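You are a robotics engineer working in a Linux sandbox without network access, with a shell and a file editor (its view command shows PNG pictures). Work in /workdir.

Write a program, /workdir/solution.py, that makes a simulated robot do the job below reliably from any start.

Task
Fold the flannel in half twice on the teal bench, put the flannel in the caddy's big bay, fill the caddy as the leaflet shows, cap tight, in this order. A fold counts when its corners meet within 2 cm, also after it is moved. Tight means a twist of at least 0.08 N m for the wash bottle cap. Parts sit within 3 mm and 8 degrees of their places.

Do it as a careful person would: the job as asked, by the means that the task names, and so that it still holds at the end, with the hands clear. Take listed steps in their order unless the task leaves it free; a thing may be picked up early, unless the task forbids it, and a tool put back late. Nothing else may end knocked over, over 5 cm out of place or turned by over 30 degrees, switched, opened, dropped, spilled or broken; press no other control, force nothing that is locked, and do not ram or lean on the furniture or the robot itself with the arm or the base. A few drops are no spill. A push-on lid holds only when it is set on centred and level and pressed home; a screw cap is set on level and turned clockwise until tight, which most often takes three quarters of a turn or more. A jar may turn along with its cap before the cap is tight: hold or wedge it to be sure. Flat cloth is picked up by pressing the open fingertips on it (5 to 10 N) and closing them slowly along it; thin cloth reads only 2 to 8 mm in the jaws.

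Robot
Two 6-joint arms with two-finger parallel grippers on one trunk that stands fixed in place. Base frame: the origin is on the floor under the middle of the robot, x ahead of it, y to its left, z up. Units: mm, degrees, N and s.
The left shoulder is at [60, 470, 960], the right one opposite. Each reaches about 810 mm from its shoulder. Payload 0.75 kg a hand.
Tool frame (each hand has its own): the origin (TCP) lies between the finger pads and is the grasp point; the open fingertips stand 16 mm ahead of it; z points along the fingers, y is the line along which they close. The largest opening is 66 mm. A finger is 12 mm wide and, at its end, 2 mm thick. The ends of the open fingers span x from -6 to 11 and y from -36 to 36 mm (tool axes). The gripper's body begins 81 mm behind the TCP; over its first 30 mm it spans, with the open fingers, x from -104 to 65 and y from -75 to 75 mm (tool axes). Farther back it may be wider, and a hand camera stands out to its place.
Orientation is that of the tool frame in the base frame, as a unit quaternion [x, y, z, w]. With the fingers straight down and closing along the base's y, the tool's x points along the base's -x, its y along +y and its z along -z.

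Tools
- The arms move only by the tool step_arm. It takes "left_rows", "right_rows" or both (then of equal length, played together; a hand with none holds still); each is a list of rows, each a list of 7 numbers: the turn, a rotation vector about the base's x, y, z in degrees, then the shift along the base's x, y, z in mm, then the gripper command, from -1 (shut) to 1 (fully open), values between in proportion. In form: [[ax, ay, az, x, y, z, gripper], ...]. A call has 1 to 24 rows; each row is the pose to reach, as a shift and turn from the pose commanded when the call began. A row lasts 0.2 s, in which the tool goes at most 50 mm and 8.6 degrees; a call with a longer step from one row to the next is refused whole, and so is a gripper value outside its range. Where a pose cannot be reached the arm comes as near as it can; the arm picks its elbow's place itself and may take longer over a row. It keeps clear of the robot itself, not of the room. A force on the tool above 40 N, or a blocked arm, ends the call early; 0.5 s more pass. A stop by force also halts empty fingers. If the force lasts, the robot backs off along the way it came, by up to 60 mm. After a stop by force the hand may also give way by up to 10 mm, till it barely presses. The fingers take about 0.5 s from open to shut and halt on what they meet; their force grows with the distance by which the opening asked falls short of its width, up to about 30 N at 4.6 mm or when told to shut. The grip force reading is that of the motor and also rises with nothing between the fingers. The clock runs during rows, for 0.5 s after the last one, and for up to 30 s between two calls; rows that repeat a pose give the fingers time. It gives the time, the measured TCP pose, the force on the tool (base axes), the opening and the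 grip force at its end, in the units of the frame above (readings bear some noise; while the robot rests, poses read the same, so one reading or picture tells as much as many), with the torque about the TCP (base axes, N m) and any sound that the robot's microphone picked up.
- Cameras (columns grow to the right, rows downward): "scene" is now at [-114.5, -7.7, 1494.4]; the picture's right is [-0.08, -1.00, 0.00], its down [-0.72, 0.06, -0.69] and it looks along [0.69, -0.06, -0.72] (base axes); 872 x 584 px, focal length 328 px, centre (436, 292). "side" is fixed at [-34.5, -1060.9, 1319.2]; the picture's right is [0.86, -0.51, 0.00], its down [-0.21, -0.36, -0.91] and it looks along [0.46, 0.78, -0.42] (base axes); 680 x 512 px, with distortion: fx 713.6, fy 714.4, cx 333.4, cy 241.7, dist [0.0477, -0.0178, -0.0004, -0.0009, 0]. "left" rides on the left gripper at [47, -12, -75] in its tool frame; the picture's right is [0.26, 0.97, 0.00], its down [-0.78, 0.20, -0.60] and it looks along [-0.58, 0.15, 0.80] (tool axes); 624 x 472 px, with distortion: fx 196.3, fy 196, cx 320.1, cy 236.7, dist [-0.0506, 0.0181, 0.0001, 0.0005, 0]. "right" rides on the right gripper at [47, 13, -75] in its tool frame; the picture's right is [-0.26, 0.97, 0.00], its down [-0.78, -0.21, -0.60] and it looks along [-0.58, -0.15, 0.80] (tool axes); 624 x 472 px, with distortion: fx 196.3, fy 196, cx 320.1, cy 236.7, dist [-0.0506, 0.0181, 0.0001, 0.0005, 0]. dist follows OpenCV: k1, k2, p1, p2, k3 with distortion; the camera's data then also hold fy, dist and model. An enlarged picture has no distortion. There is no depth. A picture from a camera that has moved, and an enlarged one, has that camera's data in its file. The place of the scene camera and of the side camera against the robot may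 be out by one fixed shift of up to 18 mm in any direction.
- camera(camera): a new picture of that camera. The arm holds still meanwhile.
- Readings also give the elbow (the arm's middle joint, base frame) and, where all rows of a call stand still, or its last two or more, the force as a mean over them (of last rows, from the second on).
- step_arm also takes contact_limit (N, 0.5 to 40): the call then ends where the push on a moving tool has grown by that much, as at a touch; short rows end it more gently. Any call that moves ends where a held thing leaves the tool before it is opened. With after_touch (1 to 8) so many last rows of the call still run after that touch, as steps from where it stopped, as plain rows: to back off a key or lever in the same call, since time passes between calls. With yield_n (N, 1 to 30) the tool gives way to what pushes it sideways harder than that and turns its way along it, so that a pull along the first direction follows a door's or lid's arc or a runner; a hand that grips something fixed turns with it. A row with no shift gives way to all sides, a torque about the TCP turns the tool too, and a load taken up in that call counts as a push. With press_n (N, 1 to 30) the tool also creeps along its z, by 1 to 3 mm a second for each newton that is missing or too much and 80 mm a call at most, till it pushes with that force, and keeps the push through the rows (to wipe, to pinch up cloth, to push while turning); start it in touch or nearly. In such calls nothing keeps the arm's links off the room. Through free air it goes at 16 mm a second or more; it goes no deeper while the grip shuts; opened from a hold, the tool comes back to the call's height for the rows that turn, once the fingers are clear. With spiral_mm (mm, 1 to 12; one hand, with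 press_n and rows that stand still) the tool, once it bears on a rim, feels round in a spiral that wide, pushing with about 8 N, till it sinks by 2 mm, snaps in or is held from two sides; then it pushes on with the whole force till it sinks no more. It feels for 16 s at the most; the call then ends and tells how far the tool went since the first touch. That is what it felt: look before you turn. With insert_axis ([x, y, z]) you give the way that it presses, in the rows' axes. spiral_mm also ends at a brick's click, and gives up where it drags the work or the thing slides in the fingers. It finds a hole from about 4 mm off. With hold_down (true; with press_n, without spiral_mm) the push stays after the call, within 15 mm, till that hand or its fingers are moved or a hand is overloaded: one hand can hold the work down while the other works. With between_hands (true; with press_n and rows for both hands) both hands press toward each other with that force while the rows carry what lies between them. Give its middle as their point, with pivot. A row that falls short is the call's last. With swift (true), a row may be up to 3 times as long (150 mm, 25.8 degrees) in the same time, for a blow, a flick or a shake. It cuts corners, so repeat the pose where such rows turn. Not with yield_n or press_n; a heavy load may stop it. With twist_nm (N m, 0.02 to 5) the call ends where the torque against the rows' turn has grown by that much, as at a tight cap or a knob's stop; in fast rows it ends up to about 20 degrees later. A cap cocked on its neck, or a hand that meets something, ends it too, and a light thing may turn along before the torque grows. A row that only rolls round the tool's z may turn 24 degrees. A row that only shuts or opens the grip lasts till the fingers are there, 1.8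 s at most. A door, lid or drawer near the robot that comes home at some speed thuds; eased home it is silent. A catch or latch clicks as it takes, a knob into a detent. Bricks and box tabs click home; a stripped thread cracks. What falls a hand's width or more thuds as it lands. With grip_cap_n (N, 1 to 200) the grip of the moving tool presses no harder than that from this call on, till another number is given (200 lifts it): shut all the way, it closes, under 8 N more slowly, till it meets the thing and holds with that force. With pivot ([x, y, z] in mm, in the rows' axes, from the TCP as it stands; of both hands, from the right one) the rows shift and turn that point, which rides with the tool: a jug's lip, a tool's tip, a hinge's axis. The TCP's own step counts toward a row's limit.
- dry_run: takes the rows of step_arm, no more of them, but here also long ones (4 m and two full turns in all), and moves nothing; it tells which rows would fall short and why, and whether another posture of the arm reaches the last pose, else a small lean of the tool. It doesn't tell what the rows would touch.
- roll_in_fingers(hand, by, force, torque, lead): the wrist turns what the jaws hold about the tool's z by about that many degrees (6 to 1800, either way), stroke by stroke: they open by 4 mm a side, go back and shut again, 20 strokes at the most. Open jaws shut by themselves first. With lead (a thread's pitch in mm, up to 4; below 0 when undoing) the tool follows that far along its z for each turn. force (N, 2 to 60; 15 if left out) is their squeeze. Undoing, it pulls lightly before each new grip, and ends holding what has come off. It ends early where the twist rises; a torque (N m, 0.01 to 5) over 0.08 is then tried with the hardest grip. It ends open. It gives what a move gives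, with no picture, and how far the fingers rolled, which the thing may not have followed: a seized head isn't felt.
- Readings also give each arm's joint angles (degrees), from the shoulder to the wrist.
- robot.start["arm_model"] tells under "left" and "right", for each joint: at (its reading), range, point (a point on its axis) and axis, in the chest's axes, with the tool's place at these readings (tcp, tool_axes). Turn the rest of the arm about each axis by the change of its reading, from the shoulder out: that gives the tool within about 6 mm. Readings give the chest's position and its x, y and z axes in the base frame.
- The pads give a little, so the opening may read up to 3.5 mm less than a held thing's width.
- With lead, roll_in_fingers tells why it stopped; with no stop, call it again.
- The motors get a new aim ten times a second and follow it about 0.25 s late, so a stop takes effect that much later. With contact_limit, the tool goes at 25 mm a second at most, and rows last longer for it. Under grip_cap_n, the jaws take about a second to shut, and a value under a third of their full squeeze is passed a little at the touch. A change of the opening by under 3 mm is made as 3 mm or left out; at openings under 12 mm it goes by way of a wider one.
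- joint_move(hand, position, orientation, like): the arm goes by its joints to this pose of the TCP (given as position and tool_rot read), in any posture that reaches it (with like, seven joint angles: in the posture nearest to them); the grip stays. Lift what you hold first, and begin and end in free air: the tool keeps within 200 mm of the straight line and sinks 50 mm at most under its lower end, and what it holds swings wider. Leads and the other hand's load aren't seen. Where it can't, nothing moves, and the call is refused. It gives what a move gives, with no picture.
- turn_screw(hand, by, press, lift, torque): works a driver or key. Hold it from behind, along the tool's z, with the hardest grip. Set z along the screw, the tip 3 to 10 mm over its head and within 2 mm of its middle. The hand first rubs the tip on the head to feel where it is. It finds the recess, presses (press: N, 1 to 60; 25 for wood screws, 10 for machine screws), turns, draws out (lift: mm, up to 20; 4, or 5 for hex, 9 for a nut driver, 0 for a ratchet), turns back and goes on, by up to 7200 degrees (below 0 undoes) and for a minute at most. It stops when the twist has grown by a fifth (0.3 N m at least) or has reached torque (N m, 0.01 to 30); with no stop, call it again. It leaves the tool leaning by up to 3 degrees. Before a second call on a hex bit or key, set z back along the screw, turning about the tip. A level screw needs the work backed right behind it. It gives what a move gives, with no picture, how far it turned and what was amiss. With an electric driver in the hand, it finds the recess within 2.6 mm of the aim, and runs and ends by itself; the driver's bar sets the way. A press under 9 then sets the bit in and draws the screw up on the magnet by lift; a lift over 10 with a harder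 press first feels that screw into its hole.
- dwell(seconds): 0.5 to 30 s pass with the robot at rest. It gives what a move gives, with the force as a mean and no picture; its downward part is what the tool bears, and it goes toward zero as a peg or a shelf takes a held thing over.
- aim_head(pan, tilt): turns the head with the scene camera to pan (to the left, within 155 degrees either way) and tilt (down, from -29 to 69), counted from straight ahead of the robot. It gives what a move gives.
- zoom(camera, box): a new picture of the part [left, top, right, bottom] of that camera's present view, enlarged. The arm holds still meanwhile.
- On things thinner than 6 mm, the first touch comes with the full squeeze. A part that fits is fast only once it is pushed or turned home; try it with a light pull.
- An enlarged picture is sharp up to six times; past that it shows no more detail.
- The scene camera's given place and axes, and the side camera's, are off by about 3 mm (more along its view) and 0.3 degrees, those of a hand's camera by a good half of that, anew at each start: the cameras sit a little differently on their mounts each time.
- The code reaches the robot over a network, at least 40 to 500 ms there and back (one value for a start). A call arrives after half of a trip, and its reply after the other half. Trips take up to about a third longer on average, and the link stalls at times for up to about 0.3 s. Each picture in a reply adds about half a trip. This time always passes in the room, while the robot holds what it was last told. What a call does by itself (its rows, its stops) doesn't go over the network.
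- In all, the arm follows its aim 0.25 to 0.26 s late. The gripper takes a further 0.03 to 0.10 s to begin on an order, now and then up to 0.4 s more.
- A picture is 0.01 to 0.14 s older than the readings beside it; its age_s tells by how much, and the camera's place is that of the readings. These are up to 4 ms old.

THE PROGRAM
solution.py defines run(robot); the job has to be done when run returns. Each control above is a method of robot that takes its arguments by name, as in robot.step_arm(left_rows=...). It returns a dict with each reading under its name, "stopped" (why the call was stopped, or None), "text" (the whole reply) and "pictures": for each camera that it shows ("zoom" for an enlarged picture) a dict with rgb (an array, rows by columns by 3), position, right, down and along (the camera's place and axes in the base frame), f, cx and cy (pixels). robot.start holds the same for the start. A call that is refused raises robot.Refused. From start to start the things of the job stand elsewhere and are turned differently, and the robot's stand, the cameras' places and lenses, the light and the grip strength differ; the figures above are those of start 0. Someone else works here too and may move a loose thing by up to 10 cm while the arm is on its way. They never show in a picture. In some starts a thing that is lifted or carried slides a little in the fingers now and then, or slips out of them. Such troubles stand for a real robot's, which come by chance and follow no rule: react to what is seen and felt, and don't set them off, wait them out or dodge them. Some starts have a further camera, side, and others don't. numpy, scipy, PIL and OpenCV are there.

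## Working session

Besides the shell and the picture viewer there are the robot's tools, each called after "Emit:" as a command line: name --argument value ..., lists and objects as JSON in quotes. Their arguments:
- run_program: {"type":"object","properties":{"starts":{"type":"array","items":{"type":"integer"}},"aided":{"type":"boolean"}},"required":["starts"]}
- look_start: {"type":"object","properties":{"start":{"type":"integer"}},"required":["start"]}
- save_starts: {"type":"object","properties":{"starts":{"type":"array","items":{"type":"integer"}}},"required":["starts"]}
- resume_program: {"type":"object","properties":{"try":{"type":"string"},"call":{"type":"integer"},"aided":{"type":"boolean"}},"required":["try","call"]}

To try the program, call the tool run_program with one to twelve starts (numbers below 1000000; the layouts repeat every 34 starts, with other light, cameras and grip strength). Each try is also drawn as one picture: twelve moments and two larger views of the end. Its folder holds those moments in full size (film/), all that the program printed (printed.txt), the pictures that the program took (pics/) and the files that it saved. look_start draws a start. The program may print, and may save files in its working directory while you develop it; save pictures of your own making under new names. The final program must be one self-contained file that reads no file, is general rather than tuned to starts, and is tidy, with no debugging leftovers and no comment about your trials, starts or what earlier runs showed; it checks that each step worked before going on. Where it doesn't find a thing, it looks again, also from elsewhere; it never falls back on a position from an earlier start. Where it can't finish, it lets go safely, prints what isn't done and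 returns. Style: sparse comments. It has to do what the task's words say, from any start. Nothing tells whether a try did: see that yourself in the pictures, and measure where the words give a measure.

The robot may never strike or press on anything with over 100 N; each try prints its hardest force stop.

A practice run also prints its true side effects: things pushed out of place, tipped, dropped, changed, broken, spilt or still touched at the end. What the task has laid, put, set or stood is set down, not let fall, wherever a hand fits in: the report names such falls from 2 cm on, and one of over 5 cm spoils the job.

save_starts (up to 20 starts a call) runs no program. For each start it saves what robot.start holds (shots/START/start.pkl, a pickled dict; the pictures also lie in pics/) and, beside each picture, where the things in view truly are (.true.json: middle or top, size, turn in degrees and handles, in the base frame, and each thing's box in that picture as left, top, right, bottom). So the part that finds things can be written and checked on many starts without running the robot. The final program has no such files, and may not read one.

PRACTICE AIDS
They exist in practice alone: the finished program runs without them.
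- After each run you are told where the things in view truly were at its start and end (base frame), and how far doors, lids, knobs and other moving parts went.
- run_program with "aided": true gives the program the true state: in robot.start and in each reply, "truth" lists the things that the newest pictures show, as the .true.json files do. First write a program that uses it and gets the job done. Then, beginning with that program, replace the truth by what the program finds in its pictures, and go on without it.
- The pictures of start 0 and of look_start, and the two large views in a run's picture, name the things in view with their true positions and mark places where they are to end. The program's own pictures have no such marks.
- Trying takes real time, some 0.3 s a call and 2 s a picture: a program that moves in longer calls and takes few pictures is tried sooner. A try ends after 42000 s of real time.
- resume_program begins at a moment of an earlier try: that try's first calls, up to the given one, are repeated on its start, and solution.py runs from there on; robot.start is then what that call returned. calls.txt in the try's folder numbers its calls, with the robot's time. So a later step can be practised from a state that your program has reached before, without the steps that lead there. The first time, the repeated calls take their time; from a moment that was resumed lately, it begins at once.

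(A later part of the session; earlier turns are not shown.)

Emit:
run_program --starts '[1020,1022,1025,1026,1027,1029,1034,1035,1036,1038,1040,1042]'

```text
start 1020: the program ran to its end; ended at 846 s after 458 calls; force stops 0; side effects: none; picture: runs/184_start1020/film.png
truly, at the start (base frame, mm): flannel middle [431.0, 273.0, 741.0], its own corners [[231.0, 368.0, 741.0], [333.0, 84.0, 741.0], [621.0, 180.0, 741.0], [519.0, 465.0, 743.0]], 100% lying open; teal bench top [570.0, 80.0, 740.0], turned -90.0 degrees; caddy's big bay top [501.0, -70.0, 748.0], turned -90.0 degrees; velvet record brush middle [349.0, -418.0, 758.0], turned -81.0 degrees; record wash bottle middle [443.0, -451.0, 780.0], turned 168.0 degrees; record weight middle [442.0, -272.0, 758.0], turned -60.0 degrees; spindle adapter middle [570.0, -318.0, 749.0], turned 134.0 degrees; spindle adapter middle [652.0, -247.0, 749.0], turned -53.0 degrees; stylus brush middle [673.0, -386.0, 760.0], turned -169.0 degrees; wash bottle cap middle [291.0, -245.0, 749.0], turned -62.0 degrees; record care caddy middle [435.0, -70.0, 761.0], turned -90.0 degrees
truly, at the end (base frame, mm): flannel middle [523.0, -33.0, 756.0], its own corners [[593.0, 20.0, 749.0], [586.0, 26.0, 751.0], [586.0, 25.0, 751.0], [579.0, 25.0, 749.0]], 24% lying open; teal bench top [570.0, 80.0, 740.0], turned -90.0 degrees; caddy's big bay top [502.0, -70.0, 748.0], turned -90.0 degrees; velvet record brush middle [305.0, -33.0, 772.0], turned -90.0 degrees; record wash bottle middle [308.0, -134.0, 794.0], turned -91.0 degrees; record weight middle [367.0, -10.0, 772.0], turned -26.0 degrees; spindle adapter middle [368.0, -73.0, 763.0], turned 163.0 degrees; spindle adapter middle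 [368.0, -73.0, 781.0], turned -7.0 degrees; stylus brush middle [373.0, -134.0, 774.0], turned -139.0 degrees; wash bottle cap middle [308.0, -134.0, 829.0], turned -48.0 degrees; brush stand middle [545.0, -235.0, 749.0], turned 180.0 degrees

start 1022: the program ran to its end; ended at 728 s after 390 calls; force stops 0; side effects: none; picture: runs/184_start1022/film.png
truly, at the start (base frame, mm): flannel middle [479.0, 171.0, 741.0], its own corners [[301.0, 303.0, 741.0], [347.0, 6.0, 741.0], [647.0, 44.0, 741.0], [602.0, 343.0, 743.0]], 100% lying open; teal bench top [570.0, 30.0, 740.0], turned -90.0 degrees; caddy's big bay top [501.0, -120.0, 748.0], turned -90.0 degrees; velvet record brush middle [470.0, -365.0, 758.0], turned 143.0 degrees; record wash bottle middle [564.0, -380.0, 780.0], turned 85.0 degrees; record weight middle [646.0, -339.0, 758.0], turned 82.0 degrees; spindle adapter middle [305.0, -300.0, 749.0], turned -61.0 degrees; spindle adapter middle [351.0, -424.0, 749.0], turned -62.0 degrees; stylus brush middle [466.0, -279.0, 760.0], turned -121.0 degrees; wash bottle cap middle [417.0, -254.0, 749.0], turned 8.0 degrees; brush stand middle [545.0, -285.0, 749.0], turned -180.0 degrees; record care caddy middle [435.0, -120.0, 761.0], turned -90.0 degrees
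truly, at the end (base frame, mm): flannel middle [527.0, -86.0, 756.0], its own corners [[593.0, -25.0, 749.0], [593.0, -26.0, 753.0], [593.0, -24.0, 751.0], [588.0, -24.0, 750.0]], 23% lying open; teal bench top [570.0, 30.0, 740.0], turned -90.0 degrees; caddy's big bay top [501.0, -120.0, 748.0], turned -90.0 degrees; velvet record brush middle [305.0, -85.0, 772.0], turned -89.0 degrees; record wash bottle middle [308.0, -184.0, 794.0], turned 179.0 degrees; record weight middle [367.0, -61.0, 772.0], turned 127.0 degrees; spindle adapter middle [367.0, -124.0, 763.0], turned -46.0 degrees; spindle adapter middle [368.0, -124.0, 781.0], turned -31.0 degrees; stylus brush middle [373.0, -184.0, 774.0], turned -106.0 degrees; wash bottle cap middle [308.0, -184.0, 829.0], turned -26.0 degrees; brush stand middle [545.0, -285.0, 749.0], turned -180.0 degrees

start 1025: the program ran to its end; ended at 1290 s after 542 calls; force stops 0; side effects: none; picture: runs/184_start1025/film.png
truly, at the start (base frame, mm): flannel middle [511.0, 173.0, 741.0], its own corners [[325.0, 294.0, 741.0], [388.0, -1.0, 741.0], [686.0, 56.0, 741.0], [624.0, 351.0, 743.0]], 100% lying open; teal bench top [670.0, -20.0, 740.0], turned -90.0 degrees; caddy's big bay top [601.0, -170.0, 748.0], turned -90.0 degrees; velvet record brush middle [376.0, -417.0, 758.0], turned 109.0 degrees; record wash bottle middle [774.0, -379.0, 780.0], turned -127.0 degrees; record weight middle [617.0, -405.0, 758.0], turned -59.0 degrees; spindle adapter middle [705.0, -391.0, 749.0], turned -115.0 degrees; spindle adapter middle [483.0, -492.0, 749.0], turned -58.0 degrees; stylus brush middle [503.0, -429.0, 760.0], turned -48.0 degrees; wash bottle cap middle [541.0, -360.0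, 749.0], turned -131.0 degrees; record care caddy middle [535.0, -170.0, 761.0], turned -90.0 degrees; brush stand middle [645.0, -335.0, 749.0], turned 180.0 degrees
truly, at the end (base frame, mm): flannel middle [449.0, 79.0, 744.0], its own corners [[491.0, 160.0, 741.0], [480.0, 183.0, 744.0], [481.0, 182.0, 742.0], [485.0, 165.0, 741.0]], 28% lying open; teal bench top [670.0, -20.0, 740.0], turned -90.0 degrees; caddy's big bay top [601.0, -170.0, 748.0], turned -90.0 degrees; velvet record brush middle [376.0, -417.0, 758.0], turned 109.0 degrees; record wash bottle middle [774.0, -379.0, 780.0], turned -127.0 degrees; record weight middle [617.0, -405.0, 758.0], turned -59.0 degrees; spindle adapter middle [705.0, -391.0, 749.0], turned -115.0 degrees; spindle adapter middle [483.0, -492.0, 749.0], turned -58.0 degrees; stylus brush middle [503.0, -429.0, 760.0], turned -48.0 degrees; wash bottle cap middle [541.0, -360.0, 749.0], turned -131.0 degrees; record care caddy middle [535.0, -170.0, 761.0], turned -90.0 degrees; brush stand middle [645.0, -335.0, 749.0], turned 180.0 degrees
Not done: put it in the big bay; fill the caddy; screw the cap on tight (the flannel could not be brought into the bay)

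start 1026: the program ran to its end; ended at 889 s after 414 calls; force stops 0; side effects: none; picture: runs/184_start1026/film.png
truly, at the start (base frame, mm): flannel middle [492.0, 287.0, 741.0], its own corners [[321.0, 427.0, 741.0], [351.0, 127.0, 741.0], [654.0, 151.0, 741.0], [623.0, 452.0, 743.0]], 100% lying open; teal bench top [620.0, 80.0, 740.0], turned -90.0 degrees; caddy's big bay top [551.0, -70.0, 748.0], turned -90.0 degrees; velvet record brush middle [372.0, -266.0, 758.0], turned 72.0 degrees; record wash bottle middle [409.0, -362.0, 780.0], turned -19.0 degrees; record weight middle [497.0, -355.0, 758.0], turned 144.0 degrees; spindle adapter middle [519.0, -226.0, 749.0], turned -63.0 degrees; spindle adapter middle [686.0, -356.0, 749.0], turned -48.0 degrees; stylus brush middle [657.0, -205.0, 760.0], turned -172.0 degrees; wash bottle cap middle [499.0, -288.0, 749.0], turned -121.0 degrees; record care caddy middle [485.0, -70.0, 761.0], turned -90.0 degrees; brush stand middle [595.0, -235.0, 749.0], turned 180.0 degrees
truly, at the end (base frame, mm): flannel middle [574.0, -35.0, 754.0], its own corners [[643.0, 25.0, 749.0], [639.0, 26.0, 752.0], [637.0, 26.0, 751.0], [643.0, 24.0, 751.0]], 25% lying open; teal bench top [620.0, 80.0, 740.0], turned -90.0 degrees; caddy's big bay top [551.0, -70.0, 748.0], turned -90.0 degrees; velvet record brush middle [355.0, -35.0, 772.0], turned 90.0 degrees; record wash bottle middle [358.0, -134.0, 794.0], turned 89.0 degrees; record weight middle [417.0, -10.0, 772.0], turned 175.0 degrees; spindle adapter middle [418.0, -74.0, 781.0], turned -48.0 degrees; spindle adapter middle [417.0, -74.0, 763.0], turned -18.0 degrees; stylus brush middle [423.0, -133.0, 774.0], turned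 -156.0 degrees; wash bottle cap middle [358.0, -134.0, 829.0], turned -107.0 degrees

start 1027: the program ran to its end; ended at 741 s after 393 calls; force stops 0; side effects: none; picture: runs/184_start1027/film.png
truly, at the start (base frame, mm): flannel middle [402.0, 266.0, 741.0], its own corners [[246.0, 423.0, 741.0], [245.0, 121.0, 741.0], [549.0, 115.0, 741.0], [549.0, 417.0, 743.0]], 100% lying open; teal bench top [520.0, 80.0, 740.0], turned -90.0 degrees; caddy's big bay top [451.0, -70.0, 748.0], turned -90.0 degrees; velvet record brush middle [242.0, -269.0, 758.0], turned -115.0 degrees; record wash bottle middle [383.0, -223.0, 780.0], turned -107.0 degrees; record weight middle [517.0, -308.0, 758.0], turned -141.0 degrees; spindle adapter middle [575.0, -392.0, 749.0], turned -51.0 degrees; spindle adapter middle [320.0, -273.0, 749.0], turned -163.0 degrees; stylus brush middle [401.0, -404.0, 760.0], turned 43.0 degrees; wash bottle cap middle [670.0, -215.0, 749.0], turned -3.0 degrees; record care caddy middle [385.0, -70.0, 761.0], turned -90.0 degrees; brush stand middle [495.0, -235.0, 749.0], turned 180.0 degrees; leaflet middle [698.0, 66.0, 873.0], turned -88.0 degrees
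truly, at the end (base frame, mm): flannel middle [475.0, -36.0, 755.0], its own corners [[543.0, 26.0, 749.0], [543.0, 26.0, 752.0], [543.0, 26.0, 750.0], [531.0, 26.0, 751.0]], 24% lying open; teal bench top [520.0, 80.0, 740.0], turned -90.0 degrees; caddy's big bay top [452.0, -70.0, 748.0], turned -90.0 degrees; velvet record brush middle [255.0, -33.0, 772.0], turned -90.0 degrees; record wash bottle middle [258.0, -134.0, 794.0], turned -90.0 degrees; record weight middle [318.0, -9.0, 772.0], turned -98.0 degrees; spindle adapter middle [316.0, -74.0, 763.0], turned -6.0 degrees; spindle adapter middle [317.0, -74.0, 781.0], turned -133.0 degrees; stylus brush middle [323.0, -133.0, 774.0], turned 88.0 degrees; wash bottle cap middle [258.0, -134.0, 829.0], turned 27.0 degrees; brush stand middle [495.0, -235.0, 749.0], turned 180.0 degrees

start 1029: the program ran to its end; ended at 758 s after 382 calls; force stops 0; side effects: none; picture: runs/184_start1029/film.png
truly, at the start (base frame, mm): flannel middle [475.0, 216.0, 741.0], its own corners [[327.0, 381.0, 741.0], [310.0, 80.0, 741.0], [613.0, 57.0, 741.0], [630.0, 358.0, 743.0]], 100% lying open; teal bench top [570.0, 30.0, 740.0], turned -90.0 degrees; caddy's big bay top [501.0, -120.0, 748.0], turned -90.0 degrees; velvet record brush middle [295.0, -314.0, 758.0], turned -89.0 degrees; record wash bottle middle [475.0, -273.0, 780.0], turned -32.0 degrees; record weight middle [428.0, -413.0, 758.0], turned -83.0 degrees; spindle adapter middle [529.0, -392.0, 749.0], turned 111.0 degrees; spindle adapter middle [599.0, -304.0, 749.0], turned 91.0 degrees; stylus brush middle [384.0, -315.0, 760.0], turned -133.0 degrees; wash bottle cap middle [245.0, -268.0, 749.0], turned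 -85.0 degrees; brush stand middle [545.0, -285.0, 749.0], turned 180.0 degrees; record care caddy middle [435.0, -120.0, 761.0], turned -90.0 degrees
truly, at the end (base frame, mm): flannel middle [524.0, -85.0, 755.0], its own corners [[593.0, -32.0, 749.0], [590.0, -24.0, 753.0], [588.0, -24.0, 752.0], [593.0, -24.0, 750.0]], 25% lying open; teal bench top [570.0, 30.0, 740.0], turned -90.0 degrees; caddy's big bay top [502.0, -120.0, 748.0], turned -90.0 degrees; velvet record brush middle [306.0, -84.0, 772.0], turned -90.0 degrees; record wash bottle middle [308.0, -184.0, 794.0], turned -1.0 degrees; record weight middle [368.0, -60.0, 772.0], turned -39.0 degrees; spindle adapter middle [368.0, -124.0, 763.0], turned 142.0 degrees; spindle adapter middle [368.0, -124.0, 781.0], turned 136.0 degrees; stylus brush middle [373.0, -183.0, 774.0], turned -118.0 degrees; wash bottle cap middle [308.0, -184.0, 829.0], turned -41.0 degrees; brush stand middle [545.0, -285.0, 749.0], turned 180.0 degrees

start 1034: the program ran to its end; ended at 721 s after 381 calls; force stops 0; side effects: none; picture: runs/184_start1034/film.png
truly, at the start (base frame, mm): flannel middle [460.0, 183.0, 741.0], its own corners [[253.0, 264.0, 741.0], [375.0, -12.0, 741.0], [655.0, 105.0, 744.0], [534.0, 381.0, 743.0]], 100% lying open; teal bench top [570.0, -20.0, 740.0], turned -90.0 degrees; caddy's big bay top [501.0, -170.0, 748.0], turned -90.0 degrees; velvet record brush middle [311.0, -475.0, 758.0], turned -177.0 degrees; record wash bottle middle [419.0, -541.0, 780.0], turned 42.0 degrees; record weight middle [484.0, -365.0, 758.0], turned -95.0 degrees; spindle adapter middle [546.0, -468.0, 749.0], turned 155.0 degrees; spindle adapter middle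 [284.0, -338.0, 749.0], turned -162.0 degrees; stylus brush middle [744.0, -343.0, 760.0], turned -31.0 degrees; wash bottle cap middle [661.0, -367.0, 749.0], turned 115.0 degrees; record care caddy middle [435.0, -170.0, 761.0], turned -90.0 degrees; brush stand middle [545.0, -335.0, 749.0], turned -180.0 degrees
truly, at the end (base frame, mm): flannel middle [522.0, -135.0, 756.0], its own corners [[593.0, -74.0, 749.0], [591.0, -74.0, 754.0], [587.0, -74.0, 752.0], [591.0, -74.0, 750.0]], 24% lying open; teal bench top [570.0, -20.0, 740.0], turned -90.0 degrees; caddy's big bay top [502.0, -170.0, 748.0], turned -90.0 degrees; velvet record brush middle [306.0, -135.0, 772.0], turned -90.0 degrees; record wash bottle middle [308.0, -234.0, 794.0], turned 89.0 degrees; record weight middle [367.0, -110.0, 772.0], turned -64.0 degrees; spindle adapter middle [368.0, -174.0, 763.0], turned -160.0 degrees; spindle adapter middle [368.0, -174.0, 781.0], turned -147.0 degrees; stylus brush middle [374.0, -234.0, 774.0], turned -46.0 degrees; wash bottle cap middle [308.0, -234.0, 829.0], turned 146.0 degrees; brush stand middle [545.0, -335.0, 749.0], turned -180.0 degrees; record care caddy middle [435.0, -170.0, 761.0], turned -90.0 degrees

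start 1035: the program ran to its end; ended at 936 s after 415 calls; force stops 0; side effects: none; picture: runs/184_start1035/film.png
truly, at the start (base frame, mm): flannel middle [414.0, 344.0, 741.0], its own corners [[254.0, 497.0, 741.0], [261.0, 195.0, 741.0], [565.0, 197.0, 741.0], [557.0, 499.0, 743.0]], 100% lying open; teal bench top [570.0, 130.0, 740.0], turned -90.0 degrees; caddy's big bay top [501.0, -20.0, 748.0], turned -90.0 degrees; velvet record brush middle [275.0, -199.0, 758.0], turned -90.0 degrees; record wash bottle middle [458.0, -365.0, 780.0], turned -154.0 degrees; record weight middle [426.0, -211.0, 758.0], turned -7.0 degrees; spindle adapter middle [407.0, -293.0, 749.0], turned -106.0 degrees; spindle adapter middle [500.0, -294.0, 749.0], turned 142.0 degrees; stylus brush middle [687.0, -267.0, 760.0], turned -93.0 degrees; wash bottle cap middle [323.0, -340.0, 749.0], turned 97.0 degrees; record care caddy middle [435.0, -20.0, 761.0], turned -90.0 degrees; brush stand middle [545.0, -185.0, 749.0], turned 180.0 degrees
truly, at the end (base frame, mm): flannel middle [522.0, 13.0, 756.0], its own corners [[593.0, 58.0, 749.0], [592.0, 83.0, 765.0], [592.0, 76.0, 749.0], [582.0, 74.0, 751.0]], 25% lying open; teal bench top [570.0, 130.0, 740.0], turned -90.0 degrees; caddy's big bay top [501.0, -20.0, 748.0], turned -90.0 degrees; velvet record brush middle [304.0, 17.0, 772.0], turned -90.0 degrees; record wash bottle middle [307.0, -85.0, 794.0], turned -90.0 degrees; record weight middle [366.0, 39.0, 772.0], turned 22.0 degrees; spindle adapter middle [367.0, -24.0, 781.0], turned -75.0 degrees; spindle adapter middle [367.0, -24.0, 763.0], turned -173.0 degrees; stylus brush middle [373.0, -84.0, 774.0], turned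 -63.0 degrees; wash bottle cap middle [307.0, -85.0, 829.0], turned 128.0 degrees

start 1036: the program ran to its end; ended at 904 s after 406 calls; force stops 0; side effects: none; picture: runs/184_start1036/film.png
truly, at the start (base frame, mm): flannel middle [510.0, 160.0, 741.0], its own corners [[379.0, 338.0, 741.0], [333.0, 40.0, 741.0], [633.0, -12.0, 741.0], [678.0, 287.0, 743.0]], 100% lying open; teal bench top [620.0, -20.0, 740.0], turned -90.0 degrees; caddy's big bay top [551.0, -170.0, 748.0], turned -90.0 degrees; velvet record brush middle [442.0, -346.0, 758.0], turned -96.0 degrees; record wash bottle middle [411.0, -506.0, 780.0], turned -2.0 degrees; record weight middle [733.0, -388.0, 758.0], turned -34.0 degrees; spindle adapter middle [727.0, -311.0, 749.0], turned -153.0 degrees; spindle adapter middle [557.0, -454.0, 749.0], turned 125.0 degrees; stylus brush middle [323.0, -355.0, 760.0], turned 174.0 degrees; wash bottle cap middle [648.0, -427.0, 749.0], turned 108.0 degrees; record care caddy middle [485.0, -170.0, 761.0], turned -90.0 degrees; brush stand middle [595.0, -335.0, 749.0], turned 180.0 degrees
truly, at the end (base frame, mm): flannel middle [571.0, -137.0, 754.0], its own corners [[643.0, -73.0, 749.0], [636.0, -73.0, 754.0], [634.0, -73.0, 753.0], [638.0, -73.0, 751.0]], 25% lying open; teal bench top [620.0, -20.0, 740.0], turned -90.0 degrees; caddy's big bay top [553.0, -169.0, 748.0], turned -90.0 degrees; velvet record brush middle [356.0, -133.0, 772.0], turned -89.0 degrees; record wash bottle middle [359.0, -233.0, 794.0], turned -1.0 degrees; record weight middle [418.0, -108.0, 772.0], turned 41.0 degrees; spindle adapter middle [419.0, -172.0, 763.0], turned -92.0 degrees; spindle adapter middle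 [419.0, -172.0, 781.0], turned 170.0 degrees; stylus brush middle [424.0, -232.0, 774.0], turned 175.0 degrees; wash bottle cap middle [359.0, -233.0, 829.0], turned 152.0 degrees; brush stand middle [595.0, -335.0, 749.0], turned 180.0 degrees; record care caddy middle [486.0, -169.0, 761.0], turned -90.0 degrees

start 1038: the program ran to its end; ended at 716 s after 370 calls; force stops 0; side effects: none; picture: runs/184_start1038/film.png
truly, at the start (base frame, mm): flannel middle [422.0, 201.0, 741.0], its own corners [[274.0, 366.0, 741.0], [258.0, 65.0, 741.0], [561.0, 42.0, 741.0], [577.0, 344.0, 743.0]], 100% lying open; teal bench top [570.0, 30.0, 740.0], turned -90.0 degrees; caddy's big bay top [501.0, -120.0, 748.0], turned -90.0 degrees; velvet record brush middle [360.0, -385.0, 758.0], turned 19.0 degrees; record wash bottle middle [697.0, -412.0, 780.0], turned 3.0 degrees; record weight middle [394.0, -280.0, 758.0], turned -38.0 degrees; spindle adapter middle [485.0, -509.0, 749.0], turned -12.0 degrees; spindle adapter middle [555.0, -444.0, 749.0], turned -123.0 degrees; stylus brush middle [543.0, -384.0, 760.0], turned -149.0 degrees; wash bottle cap middle [659.0, -267.0, 749.0], turned -161.0 degrees; record care caddy middle [435.0, -120.0, 761.0], turned -90.0 degrees; brush stand middle [545.0, -285.0, 749.0], turned 180.0 degrees
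truly, at the end (base frame, mm): flannel middle [522.0, -83.0, 756.0], its own corners [[593.0, -25.0, 749.0], [593.0, -15.0, 766.0], [593.0, -24.0, 751.0], [587.0, -24.0, 749.0]], 24% lying open; teal bench top [570.0, 30.0, 740.0], turned -90.0 degrees; caddy's big bay top [501.0, -120.0, 748.0], turned -90.0 degrees; velvet record brush middle [305.0, -85.0, 772.0], turned 90.0 degrees; record wash bottle middle [308.0, -185.0, 794.0], turned 90.0 degrees; record weight middle [367.0, -60.0, 772.0], turned -14.0 degrees; spindle adapter middle [367.0, -124.0, 781.0], turned 32.0 degrees; spindle adapter middle [367.0, -124.0, 763.0], turned -49.0 degrees; stylus brush middle [373.0, -184.0, 774.0], turned -119.0 degrees; wash bottle cap middle [308.0, -185.0, 829.0], turned -131.0 degrees; brush stand middle [545.0, -285.0, 749.0], turned 180.0 degrees

start 1040: the program ran to its end; ended at 753 s after 390 calls; force stops 0; side effects: none; picture: runs/184_start1040/film.png
truly, at the start (base frame, mm): flannel middle [503.0, 263.0, 741.0], its own corners [[349.0, 423.0, 741.0], [344.0, 121.0, 741.0], [647.0, 109.0, 741.0], [653.0, 411.0, 743.0]], 100% lying open; teal bench top [620.0, 80.0, 740.0], turned -90.0 degrees; caddy's big bay top [551.0, -70.0, 748.0], turned -90.0 degrees; velvet record brush middle [325.0, -317.0, 758.0], turned -158.0 degrees; record wash bottle middle [547.0, -338.0, 780.0], turned -28.0 degrees; record weight middle [412.0, -226.0, 758.0], turned 37.0 degrees; spindle adapter middle [522.0, -241.0, 749.0], turned -5.0 degrees; spindle adapter middle [615.0, -374.0, 749.0], turned -8.0 degrees; stylus brush middle [662.0, -252.0, 760.0], turned -11.0 degrees; wash bottle cap middle [611.0, -441.0, 749.0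], turned -178.0 degrees; record care caddy middle [485.0, -70.0, 761.0], turned -90.0 degrees
truly, at the end (base frame, mm): flannel middle [575.0, -29.0, 756.0], its own corners [[643.0, 22.0, 749.0], [643.0, 26.0, 752.0], [642.0, 25.0, 750.0], [643.0, 24.0, 749.0]], 23% lying open; teal bench top [620.0, 80.0, 740.0], turned -90.0 degrees; caddy's big bay top [552.0, -70.0, 748.0], turned -90.0 degrees; velvet record brush middle [355.0, -35.0, 772.0], turned -90.0 degrees; record wash bottle middle [358.0, -134.0, 794.0], turned 89.0 degrees; record weight middle [418.0, -10.0, 772.0], turned 52.0 degrees; spindle adapter middle [418.0, -74.0, 763.0], turned 10.0 degrees; spindle adapter middle [417.0, -74.0, 781.0], turned 36.0 degrees; stylus brush middle [424.0, -134.0, 774.0], turned 19.0 degrees; wash bottle cap middle [358.0, -134.0, 829.0], turned -135.0 degrees; brush stand middle [595.0, -235.0, 749.0], turned 180.0 degrees

start 1042: the program ran to its end; ended at 1392 s after 674 calls; force stops 0; side effects: none; picture: runs/184_start1042/film.png
truly, at the start (base frame, mm): flannel middle [457.0, 353.0, 741.0], its own corners [[275.0, 479.0, 741.0], [329.0, 183.0, 741.0], [629.0, 231.0, 741.0], [575.0, 528.0, 743.0]], 100% lying open; teal bench top [570.0, 130.0, 740.0], turned -90.0 degrees; caddy's big bay top [501.0, -20.0, 748.0], turned -90.0 degrees; velvet record brush middle [435.0, -164.0, 758.0], turned -8.0 degrees; record wash bottle middle [445.0, -243.0, 780.0], turned -81.0 degrees; record weight middle [620.0, -204.0, 758.0], turned 111.0 degrees; spindle adapter middle [417.0, -315.0, 749.0], turned 29.0 degrees; spindle adapter middle [609.0, -391.0, 749.0], turned 157.0 degrees; stylus brush middle [498.0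, -343.0, 760.0], turned 39.0 degrees; wash bottle cap middle [339.0, -261.0, 749.0], turned 100.0 degrees; brush stand middle [545.0, -185.0, 749.0], turned 180.0 degrees; record care caddy middle [435.0, -20.0, 761.0], turned -90.0 degrees
truly, at the end (base frame, mm): flannel middle [524.0, 25.0, 757.0], its own corners [[593.0, 74.0, 749.0], [593.0, 76.0, 762.0], [591.0, 76.0, 749.0], [591.0, 72.0, 768.0]], 22% lying open; teal bench top [570.0, 130.0, 740.0], turned -90.0 degrees; caddy's big bay top [501.0, -20.0, 748.0], turned -90.0 degrees; velvet record brush middle [305.0, 17.0, 772.0], turned 90.0 degrees; record wash bottle middle [308.0, -84.0, 794.0], turned -2.0 degrees; record weight middle [367.0, 40.0, 772.0], turned 139.0 degrees; spindle adapter middle [367.0, -24.0, 763.0], turned 59.0 degrees; spindle adapter middle [367.0, -24.0, 781.0], turned -159.0 degrees; stylus brush middle [373.0, -84.0, 774.0], turned 69.0 degrees; wash bottle cap middle [308.0, -84.0, 829.0], turned 108.0 degrees
```

```bash
cd /workdir; cat src/q_fold.py
```

```text
# ---------------------------------------------------------------- folding

# For so many layers: the jaws' opening when they are set on the cloth, their push, down to what opening they push,
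# and how far from the left and the right edge they stand.
PINCHES = {1: (38, 6, 0, 20, 14), 2: (50, 18, 21, 24, 27)}
SQUARED = 117  # from the second crease to a wall, when the ends of all layers bear against it


def tip_pose(arm, p, yaw=0.0, width=0.0, lean=10.0, dip=0.0):
    """The hand turned to the other one, jaws along yaw, its nearer fingertip at p (z from the bench).
    It leans further, and then tips forward, as far as its reach demands."""
    side = np.sign(arm.shoulder[1])
    for total in np.arange(lean, 85):
        over = min(total, max(lean, 35))
        R = rot(np.cross(toward(yaw), UP) * (dip + total - over) * DEG) @ hand_pose(p, yaw - 90 * side, over)[:3, :3]
        T = pose(p + UP * (BENCH + 6 * np.sin(over * DEG)), R) @ pose((-4, side * width / 2, -TIP))
        if arm.stretch(T) < -8:
            break
    return T


def level_pose(arm, p, facing, lean=0.0, lean_to=None, dip=0.0, width=0.0):
    """The middle between the fingertips at p (z from the bench), or with a width the right one, which dips under the other.
    The hand leans further if its reach demands."""
    for lean in np.arange(lean, 60, 0.5):
        R = rot(toward(facing) * dip * DEG) @ hand_pose(p, facing, lean, lean_to)[:3, :3]
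        T = pose(p + UP * (BENCH + 6 * np.sin(lean * DEG)), R) @ pose((-4, width / 2, -TIP))
        if arm.stretch(T) < -10:
            break
    return T


def above(p, height):
    return np.asarray(p) * (1, 1, 0) + height * UP


class Folding(Parts):
    """Folds the flannel with both hands beside the caddy, and brings it into the bay."""

    def flannel(self):
        """With the hands out of the way: the outline of the flannel on the bench."""
        self.park_both()
        low, high = self.caddy[:3, 3] + vec(-240, 60, 0), self.caddy[:3, 3] + vec(260, 700, 0)
        view = self.scene(box_corners(low, high))
        view.hide(apply(self.caddy, box_corners((-165, -103, 0), (165, 103, RIM))), 2)
        view.hide(apply(self.leaflet, PAGE * (1, 1, 0.94) + 18 * UP), 0)
        points = flannel_points(view, low, high, 2)
        if len(points) < 8000:
            raise Trouble("the flannel was not found")
        outline = Outline(points if len(points) > 70000 else flannel_points(view, low, high, 5))
        note('outline', outline.corners[:, :2].round().tolist(), 2 * outline.half[:2], outline.yaw); cloth_note(self, view, 'flannel', seen=outline.corners)  #dev
        return outline

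    # Hands on the cloth

    def poses(self, points, yaw=0.0, leans=(26, 38), **shape):
        """Poses for the hands at these points. Close together they lean apart."""
        poses = {arm: tip_pose(arm, p, yaw, **shape) for arm, p in points.items()}
        if len(points) == 2 and norm(points[self.left] - points[self.right]) < 200:
            left, right = leans
            poses[self.right] = tip_pose(self.right, points[self.right], yaw, lean=right, **shape)
            lean = np.degrees(np.arcsin(poses[self.right][:3, 2] @ toward(yaw + 90)))
            poses[self.left] = tip_pose(self.left, points[self.left], yaw, lean=left + max(right - lean, -6), **shape)
        return poses

    def move(self, stops, speed, yaw=0.0, trim=False, arms=None, **shape):
        poses = [self.poses(points, yaw, **shape) for points in stops]
        go({arm: [P[arm] for P in poses] for arm in arms or stops[0]}, speed=speed, width=shape.get("width"), trim=trim)

    def hover(self, points, yaw=0.0, **shape):
        for arm, T in self.poses(points, yaw, **shape).items():
            self.travel(T, arm=arm, width=shape.get("width", 0))

    def press(self, arms, drop, force, tries=5):
        """Lowers the hands by drop and presses down with about this force, until they are raised again."""
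        free = {arm: np.clip(arm.value("wrist_force")[2], 1.5, 6) for arm in arms}
        more = dict.fromkeys(arms, force)
        for lower in [drop] + [0] * (tries - 1):
            for arm in more:
                arm.push += more[arm]
            if lower:
                go({arm: [shifted(arm.aim, -UP * lower)] for arm in more}, speed=30)
            else:
                play({arm: ([arm.holding(arm.goal)], arm.grip) for arm in more})
            short = {arm: force + free[arm] - arm.value("wrist_force")[2] for arm in more}
            note('  press', [(a.side, '%.1f push %.1f f %.1f' % (tip_height(a), a.push, force - short[a]), a.value('wrist_force')[:2]) for a in more])  #dev
            more = {arm: max(min(short[arm], force), (580 / norm((arm.aim[:3, 3] - arm.shoulder)[:2])) ** 2)
                    for arm in more if short[arm] > force / 5}
            if not more:
                break

    def tow(self, arm, spot, shift):
        """Pulls the flannel along by a spot near its leading edge, under the shut fingertips."""
        T = hand_pose(above(spot, BENCH + 2), heading(shift), 20) @ pose((-4, 0, -TIP))
        self.travel(shifted(T, 40 * UP), arm=arm, width=0)
        arm.go(shifted(T, 10 * UP), speed=80)
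        self.press([arm], 10, 8)
        arm.go(shifted(arm.aim, shift), speed=40)
        note('  towed', shift, arm.value('wrist_force'), tip_height(arm))  #dev
        arm.go(shifted(arm.aim, 50 * UP), speed=80)

    def slide(self, outline, end, spots, **shape):
        """Drags the flannel to this pose under the shut fingertips, set on these spots of it, without swinging it out."""
        def least(T):
            return apply(T, SQUARE * outline.half).min(0) * vec(1, 1, 0)

        def at(T, height):
            return {arm: above(apply(T, spot), height) for arm, spot in spots.items()}

        change = gap(end, outline.T)
        bound = np.minimum(least(outline.T), least(end))
        path = [nudged(outline.T, change * s) for s in np.linspace(0, 1, int(norm(change * vec(1, 1, 0, 0, 0, 190)) / 25) + 2)]
        path = [shifted(T, np.maximum(bound - least(T), 0)) for T in path]
        self.hover(at(path[0], 40), **shape)
        self.move([at(path[0], 12)], 80, **shape)
        self.press(spots, 11, 5)
        self.move([at(T, 1) for T in path[1:]], 70, **shape)
        note('  slid', [(a.side, a.value('wrist_force')) for a in spots])  #dev
        self.move([at(path[-1], 50)], 80, **shape)

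    def gather(self, arms, force, width=0):
        """Shuts the pressing fingers slowly. From this width on they only brush the cloth."""
        for _ in range(4):
            try:
                set_widths(arms, width, int((arms[0].width - width) / 8) + 1)
                break
            except Stopped:
                if max(arm.width for arm in arms) < width + 5:
                    break
                for arm in arms:
                    arm.grip = arm.grip_for(arm.width)
                self.press(arms, 0, force)
        if width:
            cloth_note(self, self.scene(widened(self.left.aim[None, :3, 3], 160)), 'gathered')  #dev
            for arm in arms:
                arm.push = 0.0
            with suppress(Stopped):
                go({arm: [shifted(arm.T, UP)] for arm in arms}, speed=30)
            note('  raised', [round(tip_height(a), 1) for a in arms], [round(a.value('wrist_force')[2]) for a in arms])  #dev
        for _ in range(2):
            with suppress(Stopped):
                return set_widths(arms, 0, int(arms[0].width / 8) + 1)

    # The folds

    def pinch_middle(self, outline, layers):
        """Pinches up a ridge across the flannel's middle, with all its layers. Returns the two points that are held,
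        or None if the flannel is no longer where the outline has it."""
        yaw, ahead, missing = outline.yaw, toward(outline.yaw), self.hands
        local = apply(inv(outline.T), outline.points)
        across = local[np.abs(local[:, 0]) < 22, 1]
        width, force, ridge, left, right = PINCHES[layers]
        spots = [(0, y, 1.5 * layers) for y in (across.max() - left, across.min() + right)]
        points = dict(zip(self.hands, apply(outline.T, spots)))

        def at(height):
            return {arm: above(p - ahead * width / 2, height) for arm, p in points.items()}

        def holds(arm):
            view = arm.look(widened(points[arm][None], 60))
            lines = [line_near(view, points[arm] + way * 42 * ahead, ahead, 12) for way in (-1, 1)]
            keep_view(view, what='ridge', seen=[p for p in lines if p is not None]); note('  ridge', arm.side, arm.width, [p if p is None else round(float((p - points[arm]) @ ahead), 1) for p in lines])  #dev
            return 2.5 < arm.width < 8.7 if layers > 1 and arm is self.left else 1.1 < arm.width < 12

        self.hover(at(35), yaw, width=width)
        for attempt in range(4):
            self.move([at(20)], 50, yaw, True, missing, width=width)
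            for arm in missing:
                view = arm.look(widened(points[arm][None], 40))
                seen = line_near(view, points[arm], ahead, 18)
                note('  line', arm.side, seen if seen is None else (seen - points[arm]) @ ahead); keep_view(view, what='line', seen=seen)  #dev
                if seen is None and not (attempt or outline.steady):
                    return None
                points[arm] = points[arm] if seen is None else seen
            self.move([at(10)], 40, yaw, True, missing, width=width)
            self.press(missing, 9, force + attempt)
            note('  tips', [(a.side, apply(a.T, (4, 0, TIP)) - points[a]) for a in missing])  #dev
            self.gather(missing, force, ridge)
            cloth_note(self, self.scene(widened(outline.corners, 40)), 'pinched')  #dev
            missing = [arm for arm in missing if not holds(arm)]
            if not missing:
                return points
            set_widths(missing, width, 2)
        raise Trouble("the flannel could not be pinched up")

    def fold(self, outline, layers):
        """Lifts the flannel by its middle line till both halves hang, and lays it down away from the robot."""
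        points = self.pinch_middle(outline, layers)
        if not points:
            return
        apart = norm(points[self.left] - points[self.right])
        x, y = self.place[0], self.place[1] + 32
        x = min(x + 80, self.right.shoulder[0] + np.sqrt(700 ** 2 - (y - self.right.shoulder[1]) ** 2))

        def at(back, height):
            return {self.left: vec(x - back, y + apart, height), self.right: vec(x - back, y, height)}

        self.move([{arm: above(p, height) for arm, p in points.items()} for height in (60, 160)], 80, outline.yaw)
        cloth_note(self, self.scene(widened(outline.corners, 40)), 'lifted')  #dev
        self.move([at(168, 155)], 80)
        checkpoint(self, 'hung%d' % layers)  #dev
        self.move([at(153, 138), at(103, 108), at(55, 64), at(14, 18), at(0, 3 + 3 * layers)], 80)
        set_widths(self.hands, 28, 2)
        self.move([at(-6, 35), at(0, 70)], 60, width=28)
        checkpoint(self, 'fold%d' % layers)  #dev

    @property
    def place(self):
        """Where the middle of the flannel's right edge is to lie for a fold: beside the caddy, as near as the bench allows."""
        return vec(max(self.caddy[0, 3] - 55, 380), self.caddy[1, 3] + 125, 0)

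    def right_reach(self, p):
        return norm((p - self.right.shoulder)[:2])

    def next_move(self, outline, layers):
        """Folds the flannel if it lies right for that, or else draws it there. Halved, it has to lie lengthwise."""
        half, crosswise = HALF / layers, layers > 1 and outline.half[0] < outline.half[1]
        end = flat_pose(self.place[0], self.place[1] + half, -92 * crosswise)
        back = np.clip(305 - min(end[0, 3], outline.T[0, 3] + 99 * crosswise), -110, 0)
        spots = [(back, 120, 0), (back, -125, 0)] if layers == 1 else [(115, 20, 0), (back, -10, 0)]
        spots = dict(zip(self.hands, apply(flat_pose(0, 0, 90 * crosswise, 0), spots)))
        room = outline.corners[1:3, 1].min() - self.place[1] + 5
        pinch = apply(outline.T, (0, -half, 0))
        if self.right_reach(apply(outline.T, spots[self.right])) > 705 and room > 15:
            self.tow(self.left, apply(outline.T, (np.clip(6 * outline.yaw, -50, 90), 22 - outline.half[1], 0)), toward(-90) * room)
        elif crosswise or abs(outline.yaw) > 10 or pinch[0] < 345 or self.right_reach(pinch) > max(self.right_reach(self.place) + 12, 640):
            self.slide(outline, end, spots)
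        else:
            checkpoint(self, 'placed%d' % layers)  #dev
            self.fold(outline, layers)

    def fold_twice(self):
        """Looks at the flannel before each move, and goes by the size that it has."""
        corners = 0
        for _ in range(14):
            outline = self.flannel()
            outline.steady, corners = norm(outline.corners - corners) < 12, outline.corners.copy()
            try:
                if outline.measures(HALF, HALF, 36):
                    return self.square_up()
                if outline.measures(2 * HALF, 2 * HALF + 8, 30):
                    outline.complete()
                    self.next_move(outline, 1)
                elif outline.measures(HALF, 2 * HALF, 32):
                    self.next_move(outline, 2)
                else:
                    raise Trouble("the flannel does not lie flat and square")
            except Stopped:
                self.let_be()
        raise Trouble("the flannel could not be folded")

    # The folded packet

    @property
    def bay(self):
        return self.caddy @ pose(above(BAY, 0))

    def packet(self):
        """With the hands out of the way: the outline of the folded flannel, in the bay or beside it."""
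        self.park_both()
        low, high = self.bay[:3, 3] + vec(-300, -115, 0), self.bay[:3, 3] + vec(135, 450, 0)
        view = self.scene(box_corners(low, high))
        points = flannel_points(view, low, high, 12, 0.65)
        if len(points) < 8000:
            raise Trouble("the flannel was not found")
        outline, red = Outline(points), view.pick(redness(view), view.project(points + 12 * UP))
        view.hide(np.r_[points[::40], points[::40] + 30 * UP], 8)
        self.follow_caddy(view)
        if outline.T[1, 3] > self.bay[1, 3] + 97:
            outline.turn_to_hems(red)
        note('packet', apply(inv(self.bay), outline.corners)[:, :2].round().tolist(), 2 * outline.half[:2], outline.yaw, 45.0); cloth_note(self, view, 'packet', seen=outline.corners)  #dev
        return outline

    def line_up(self, outline, end, within):
        """Slides and turns the packet toward end, by about a quarter turn at the most. False if it lies there."""
        miss = gap(end, outline.T)[[0, 1, 5]] / (1, 1, DEG)
        if (np.abs(miss) < within).all():
            return False
        turn = miss[2] * (1.11 if abs(miss[2]) < 108 else 0.6)
        way, aside = toward(80 - turn / 2 - outline.yaw), toward(90 - outline.yaw)
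        left, right = (size * way / np.abs(way).max() for size in (51, -43))
        right = right + aside * max(self.caddy[1, 3] + 150 - apply(outline.T, right)[1], 0)
        self.slide(outline, flat_pose(*end[:2, 3], outline.yaw + turn), {self.left: left, self.right: right}, leans=(36, 33))
        return True

    def set_on(self, arm, T, width, force=6):
        """Sets the fingertips down from above, and presses."""
        self.travel(shifted(T, 50 * UP), arm=arm, width=width)
        arm.go(shifted(T, 17 * UP), speed=80, trim=True)
        self.press([arm], 17, force, force - 1)

    def knock_up(self, outline, wall):
        """The left hand holds the packet by its second crease. In turns, the right fingertips push its open side in,
        and both take it along till the ends of all layers stand against the wall."""
        left, right = self.hands
        start = outline.folded_corner()
        side = apply(inv(start), outline.points)[:, 0].max()
        narrow, along = min(124, side - 40), apply(inv(wall) @ start, (120, 0, 0))[0]
        near, away = (wall @ flat_pose(along, -length, 4, 0) @ pose((-120, 0, 0)) for length in (SQUARED, SQUARED + 42))
        stops = [(start, narrow), (start, narrow + 10), (near, narrow + 8), (away, narrow + 8)]
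        stops += [(away, narrow - 2), (away, narrow + 8), (near, narrow + 6)]

        def hold(T):
            return level_pose(left, above(apply(T, (84, 38, 0)), 3), heading(T[:3, 1]) + 6, 28)

        def finger(T, width, height=0):
            p = np.minimum(apply(inv(wall) @ T, (width + 3, 112, 0)), (np.inf, -28, 0))
            return tip_pose(right, above(apply(wall, p), height), lean=25, dip=10)

        note('  knock', side, *(inv(wall) @ start)[:2, 3])  #dev
        self.set_on(left, hold(start), 66)
        self.set_on(right, finger(start, side + 10), 0, 2)
        go({left: [hold(T) for T, _ in stops], right: [finger(*stop) for stop in stops]}, speed=30)
        cloth_note(self, self.scene(widened(outline.corners, 90)), 'sided')  #dev
        right.go(finger(near, narrow + 32, 4), finger(near, narrow + 46, 50), speed=50)

    def square_up(self):
        """Brings the packet's corners together on the bench, against the caddy's wall."""
        knocks = 0
        for _ in range(9):
            outline = self.packet()
            wall = self.caddy @ flat_pose(0, 103, 180, 0)
            if knocks and outline.creases_from(wall)[1] < 143 + 5 * knocks:
                note('squared', outline.creases_from(wall)[1]); checkpoint(self, 'squared')  #dev
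                return
            with suppress(Stopped):
                if not self.line_up(outline, flat_pose(max(wall[0, 3] - 60, 400), wall[1, 3] + 106, 180), (25, 40, 15)):
                    checkpoint(self, 'turned')  #dev
                    self.knock_up(outline, wall)
                    knocks += 1
            self.let_be()
        raise Trouble("the flannel's corners could not be brought together")

    # Into the bay

    def scoop(self, arm, outline):
        """One fingertip goes under the second crease and raises it, and the other one closes on it in the air.
        Returns whether the crease is held."""
        crease = outline.folded_corner(0)

        def at(inward, height, width):
            p = above(apply(crease, (68, inward, 0)), height)
            return level_pose(arm, p, outline.yaw, 6, outline.yaw + 5, 18, width)

        self.set_on(arm, at(-12, 0, OPEN), OPEN, 2)
        arm.go(at(19, 0, OPEN), speed=30)
        note('  tips', apply(inv(crease) @ arm.T, (4, -33, TIP)), tip_height(arm))  #dev
        way = np.r_[np.linspace((22, 2, 61), (42, 20, 36), 6), np.linspace((42, 20, 36), (46, 22, 0), 6)]
        arm.follow([at(*stop) for stop in way], width=way[:, 2])
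        arm.go(at(55, 50, 0), speed=50)
        note('  crease', arm.width); cloth_note(self, self.scene(widened(outline.corners, 60)), 'scooped')  #dev
        return arm.width > 1.2

    def haul(self, arm):
        """Draws the packet over the wall by its raised crease, and lays that down in the bay."""
        for stops in (((-45, 150, 88, 15), (-15, 125, 90, 5), (8, 95, 90, -5), (8, 50, 75, 0)), ((3, 0, 60, 0), (-4, -46, 25, 0), (-4, -60, 12, 0))):
            points = [above(apply(self.bay, (x, y, 0)), height) for x, y, height, _ in stops]
            arm.go(*(level_pose(arm, p, stop[3], 15, arm.bearing(p)) for p, stop in zip(points, stops)), speed=60)
            cloth_note(self, self.scene(widened(points[-1][None] + vec(0, 50, BENCH - 30), 150)), 'hauled')  #dev
        arm.set_width(28, 2)
        arm.go(shifted(arm.aim, 60 * UP), speed=60)

    def drag(self, poses, spot, width):
        """Drags the packet over the bay's floor through these poses, under the open right fingertips set on this spot of it."""
        arm = self.right
        first, *way = (level_pose(arm, above(apply(T, spot), BAY[2] + 3), heading(T[:3, 1]) - 12) for T in poses)
        self.set_on(arm, first, width)
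        arm.go(*way, speed=40)
        cloth_note(self, self.scene(widened(arm.aim[None, :3, 3], 140)), 'dragged')  #dev
        arm.go(shifted(arm.aim, 50 * UP), speed=60)

    def into_corner(self, outline, corner, row):
        """Squares the packet in the bay's corner, held this far from its second crease: by turns its open side and its ends."""
        start = outline.folded_corner()
        free = apply(inv(start), outline.points)[:, 1].max() + 14
        stops = ((172, free, 0), (132, free, -2), (146, free, -1), (146, 111, 2), (146, 132, 0), (128, 132, -2), (137, SQUARED, 1))
        note('  knock', free - 14, *(inv(corner) @ start)[:2, 3])  #dev
        self.drag([start] + [corner @ flat_pose(-x, -y, turn, 0) for x, y, turn in stops], (78, row, 0), 66)

    def stow(self):
        """Turns the packet's second crease toward the caddy, brings the packet over the wall and squares it in the bay."""
        crossings = knocks = 0
        for _ in range(16):
            outline = self.packet()
            corner, local = self.bay @ pose((92, 97, 0)), apply(inv(self.bay), outline.points)
            middle, (low, high), over = local.mean(0), np.percentile(local, (1, 99), axis=0), local[local[:, 1] < 85]
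            inside = -97 < low[0] < -25 and -99 < low[1] and high[1] < 101
            if inside and knocks and (outline.creases_from(corner) < (147 + 3 * knocks, 129 + 2 * knocks)).all():
                note('stowed', outline.creases_from(corner), low, high); checkpoint(self, 'stowed')  #dev
                return
            with suppress(Stopped):
                if inside:
                    checkpoint(self, 'inside')  #dev
                    self.into_corner(outline, corner, 42 + 16 * (knocks % 2))
                    knocks += 1
                elif len(over) > 1500:
                    self.drag([self.bay @ pose(middle), self.bay], over.mean(0) - middle, 30)
                elif crossings > 3:
                    break
                elif not self.line_up(outline, flat_pose(max(self.caddy[0, 3] - 85, 350), self.caddy[1, 3] + 222, 32), (18, 12, 12)):
                    checkpoint(self, 'beside')  #dev
                    crossings += 1
                    arm = self.left if self.right_reach(outline.T[:3, 3]) > 718 else self.right
                    if self.scoop(arm, outline):
                        self.haul(arm)
            self.let_be()
        raise Trouble("the flannel could not be brought into the bay")

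    def let_be(self):
        """Opens the hands that pinch the flannel, close over it, and raises them."""
        for arm in self.hands:
            if arm.width < 20 and arm.aim[2, 3] < BENCH + 130:
                arm.go(shifted(arm.aim, UP * min(BENCH + 42 - arm.aim[2, 3], 0)), speed=50)
                arm.set_width(46, 2)
            self.rise(arm, 80)
```

```bash
cd /workdir; cat src/f_flannel.py; ls runs/184_start1025 runs/184_start1025/pics | head -30; ./build.py exp/f8.py; cat exp/f8.py
```

```text
# ---------------------------------------------------------------- seeing the flannel

HALF = 151.5
SQUARE = np.array([[-1, 1, 0], [-1, -1, 0], [1, -1, 0], [1, 1, 0]], float)


def redness(view):
    way, strength, _ = tones(view)
    return strength * np.cos(way * DEG)


def flannel_points(view, low, high, height, least=0.45, step=1.0):
    """The points of the bench's plan that the flannel covers within these bounds."""
    plan = Plan(low, high, step)
    red, valid = plan.warp(view, BENCH + height, redness(view))
    labels, count = ndimage.label(closed(ndimage.binary_opening((red > least) & valid), 7 / step))
    sizes = np.bincount(labels.ravel())[1:]
    points = plan.xy[labels == sizes.argmax() + 1] if count else np.zeros((0, 2))
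    return np.c_[points, np.full(len(points), BENCH)]


class Outline:
    """The flannel's outline: its pose, half sizes, and corners from near left round by near right."""

    def __init__(self, points):
        middle, size, turn = cv2.minAreaRect(points[:, :2].astype(np.float32))
        local = apply(inv(flat_pose(*middle, wrap(turn, 90))), points)
        self.points, self.half = points, np.ptp(local, axis=0) / 2
        self.corners, self.steady = points[(local @ SQUARE.T).argmax(0)], False

    @property
    def yaw(self):
        near_left, near_right, far_right, far_left = self.corners
        return heading(far_left + far_right - near_left - near_right + np.cross(near_left + far_left - near_right - far_right, UP))

    @property
    def T(self):
        return flat_pose(*self.corners.mean(0)[:2], self.yaw)

    def measures(self, short, long, within):
        return np.abs(2 * np.sort(self.half[:2]) - (short, long)).max() < within

    def folded_corner(self, out=45):
        """For the packet: a frame where its creases meet, with x toward the open side and y toward the loose ends.
        The second crease is taken so far out from its middle."""
        x, y, _ = apply(inv(self.T), self.points).T
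        return self.T @ pose((x[np.abs(y - 38) < 6].min(), y[np.abs(x - out) < 10].min(), 0))

    def creases_from(self, corner):
        """For the packet with its loose corners at this frame: how far back along its x and y the creases lie."""
        x, y, _ = -apply(inv(corner), self.points).T
        return vec(x[np.abs(y - y.min() - 35) < 8].max(), y[np.abs(x - x.min() - 42) < 8].max())

    def turn_to_hems(self, red):
        """For the packet: renumbers the corners so that the loose ones, where the points' redness shows the hems, come last."""
        def hem(out, along):
            return np.median([red[(np.abs(along - at) < 3) & (out > 40)].max(initial=0) for at in range(-45, 46, 9)])

        x, y, _ = apply(inv(self.T), self.points).T
        quarters = round((45 - heading(np.sign([hem(x, y) - hem(-x, y), hem(y, x) - hem(-y, x)]))) / 90)
        self.corners, self.half[:2] = np.roll(self.corners, quarters, 0), np.roll(self.half[:2], quarters)

    def complete(self):
        """Makes up, from the other three, a corner of the open flannel whose tip is hidden."""
        excess = self.corners.T @ (1, -1, 1, -1)
        for k in (0, 2):
            if excess @ unit(self.corners[k - 2] - self.corners[k]) > 3:
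                self.corners[k] -= excess


def line_near(view, guess, ahead, within):
    """Where a cream line that runs square to ahead passes near guess; None if none shows."""
    steps = np.arange(-within - 8, within + 8.1, 0.5)
    pixels = view.project(guess + steps[:, None, None] * ahead + np.arange(-12, 13)[:, None] * np.cross(UP, ahead))
    red = np.ma.masked_array(view.pick(redness(view), pixels), ~view.sees(pixels, 1))
    profile = np.ma.median(np.ma.masked_less(red, 0.1), 1)
    dips = ndimage.gaussian_filter1d((np.ma.median(profile) - profile).filled(0), 4) * (np.abs(steps) <= within)
    near = (dips > dips.max() / 2) & (np.abs(steps - steps[dips.argmax()]) < 8)
    return guess + ahead * steps[near].mean() if dips.max() > 0.12 else None
runs/184_start1025:
calls.txt
film
film.png
pics
printed.txt
solution.py

runs/184_start1025/pics:
000_left.json
000_left.png
000_right.json
000_right.png
000_scene.json
000_scene.png
000_side.json
000_side.png
007_scene.json
007_scene.png
008_zoom.json
008_zoom.png
011_left.json
011_left.png
013_left.json
013_left.png
016_left.json
016_left.png
018_left.json
018_left.png
021_left.json
2285 lines
def experiment(job):
    steps = job.steps()
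    job.do(steps[job.caddy is not None:3])
```

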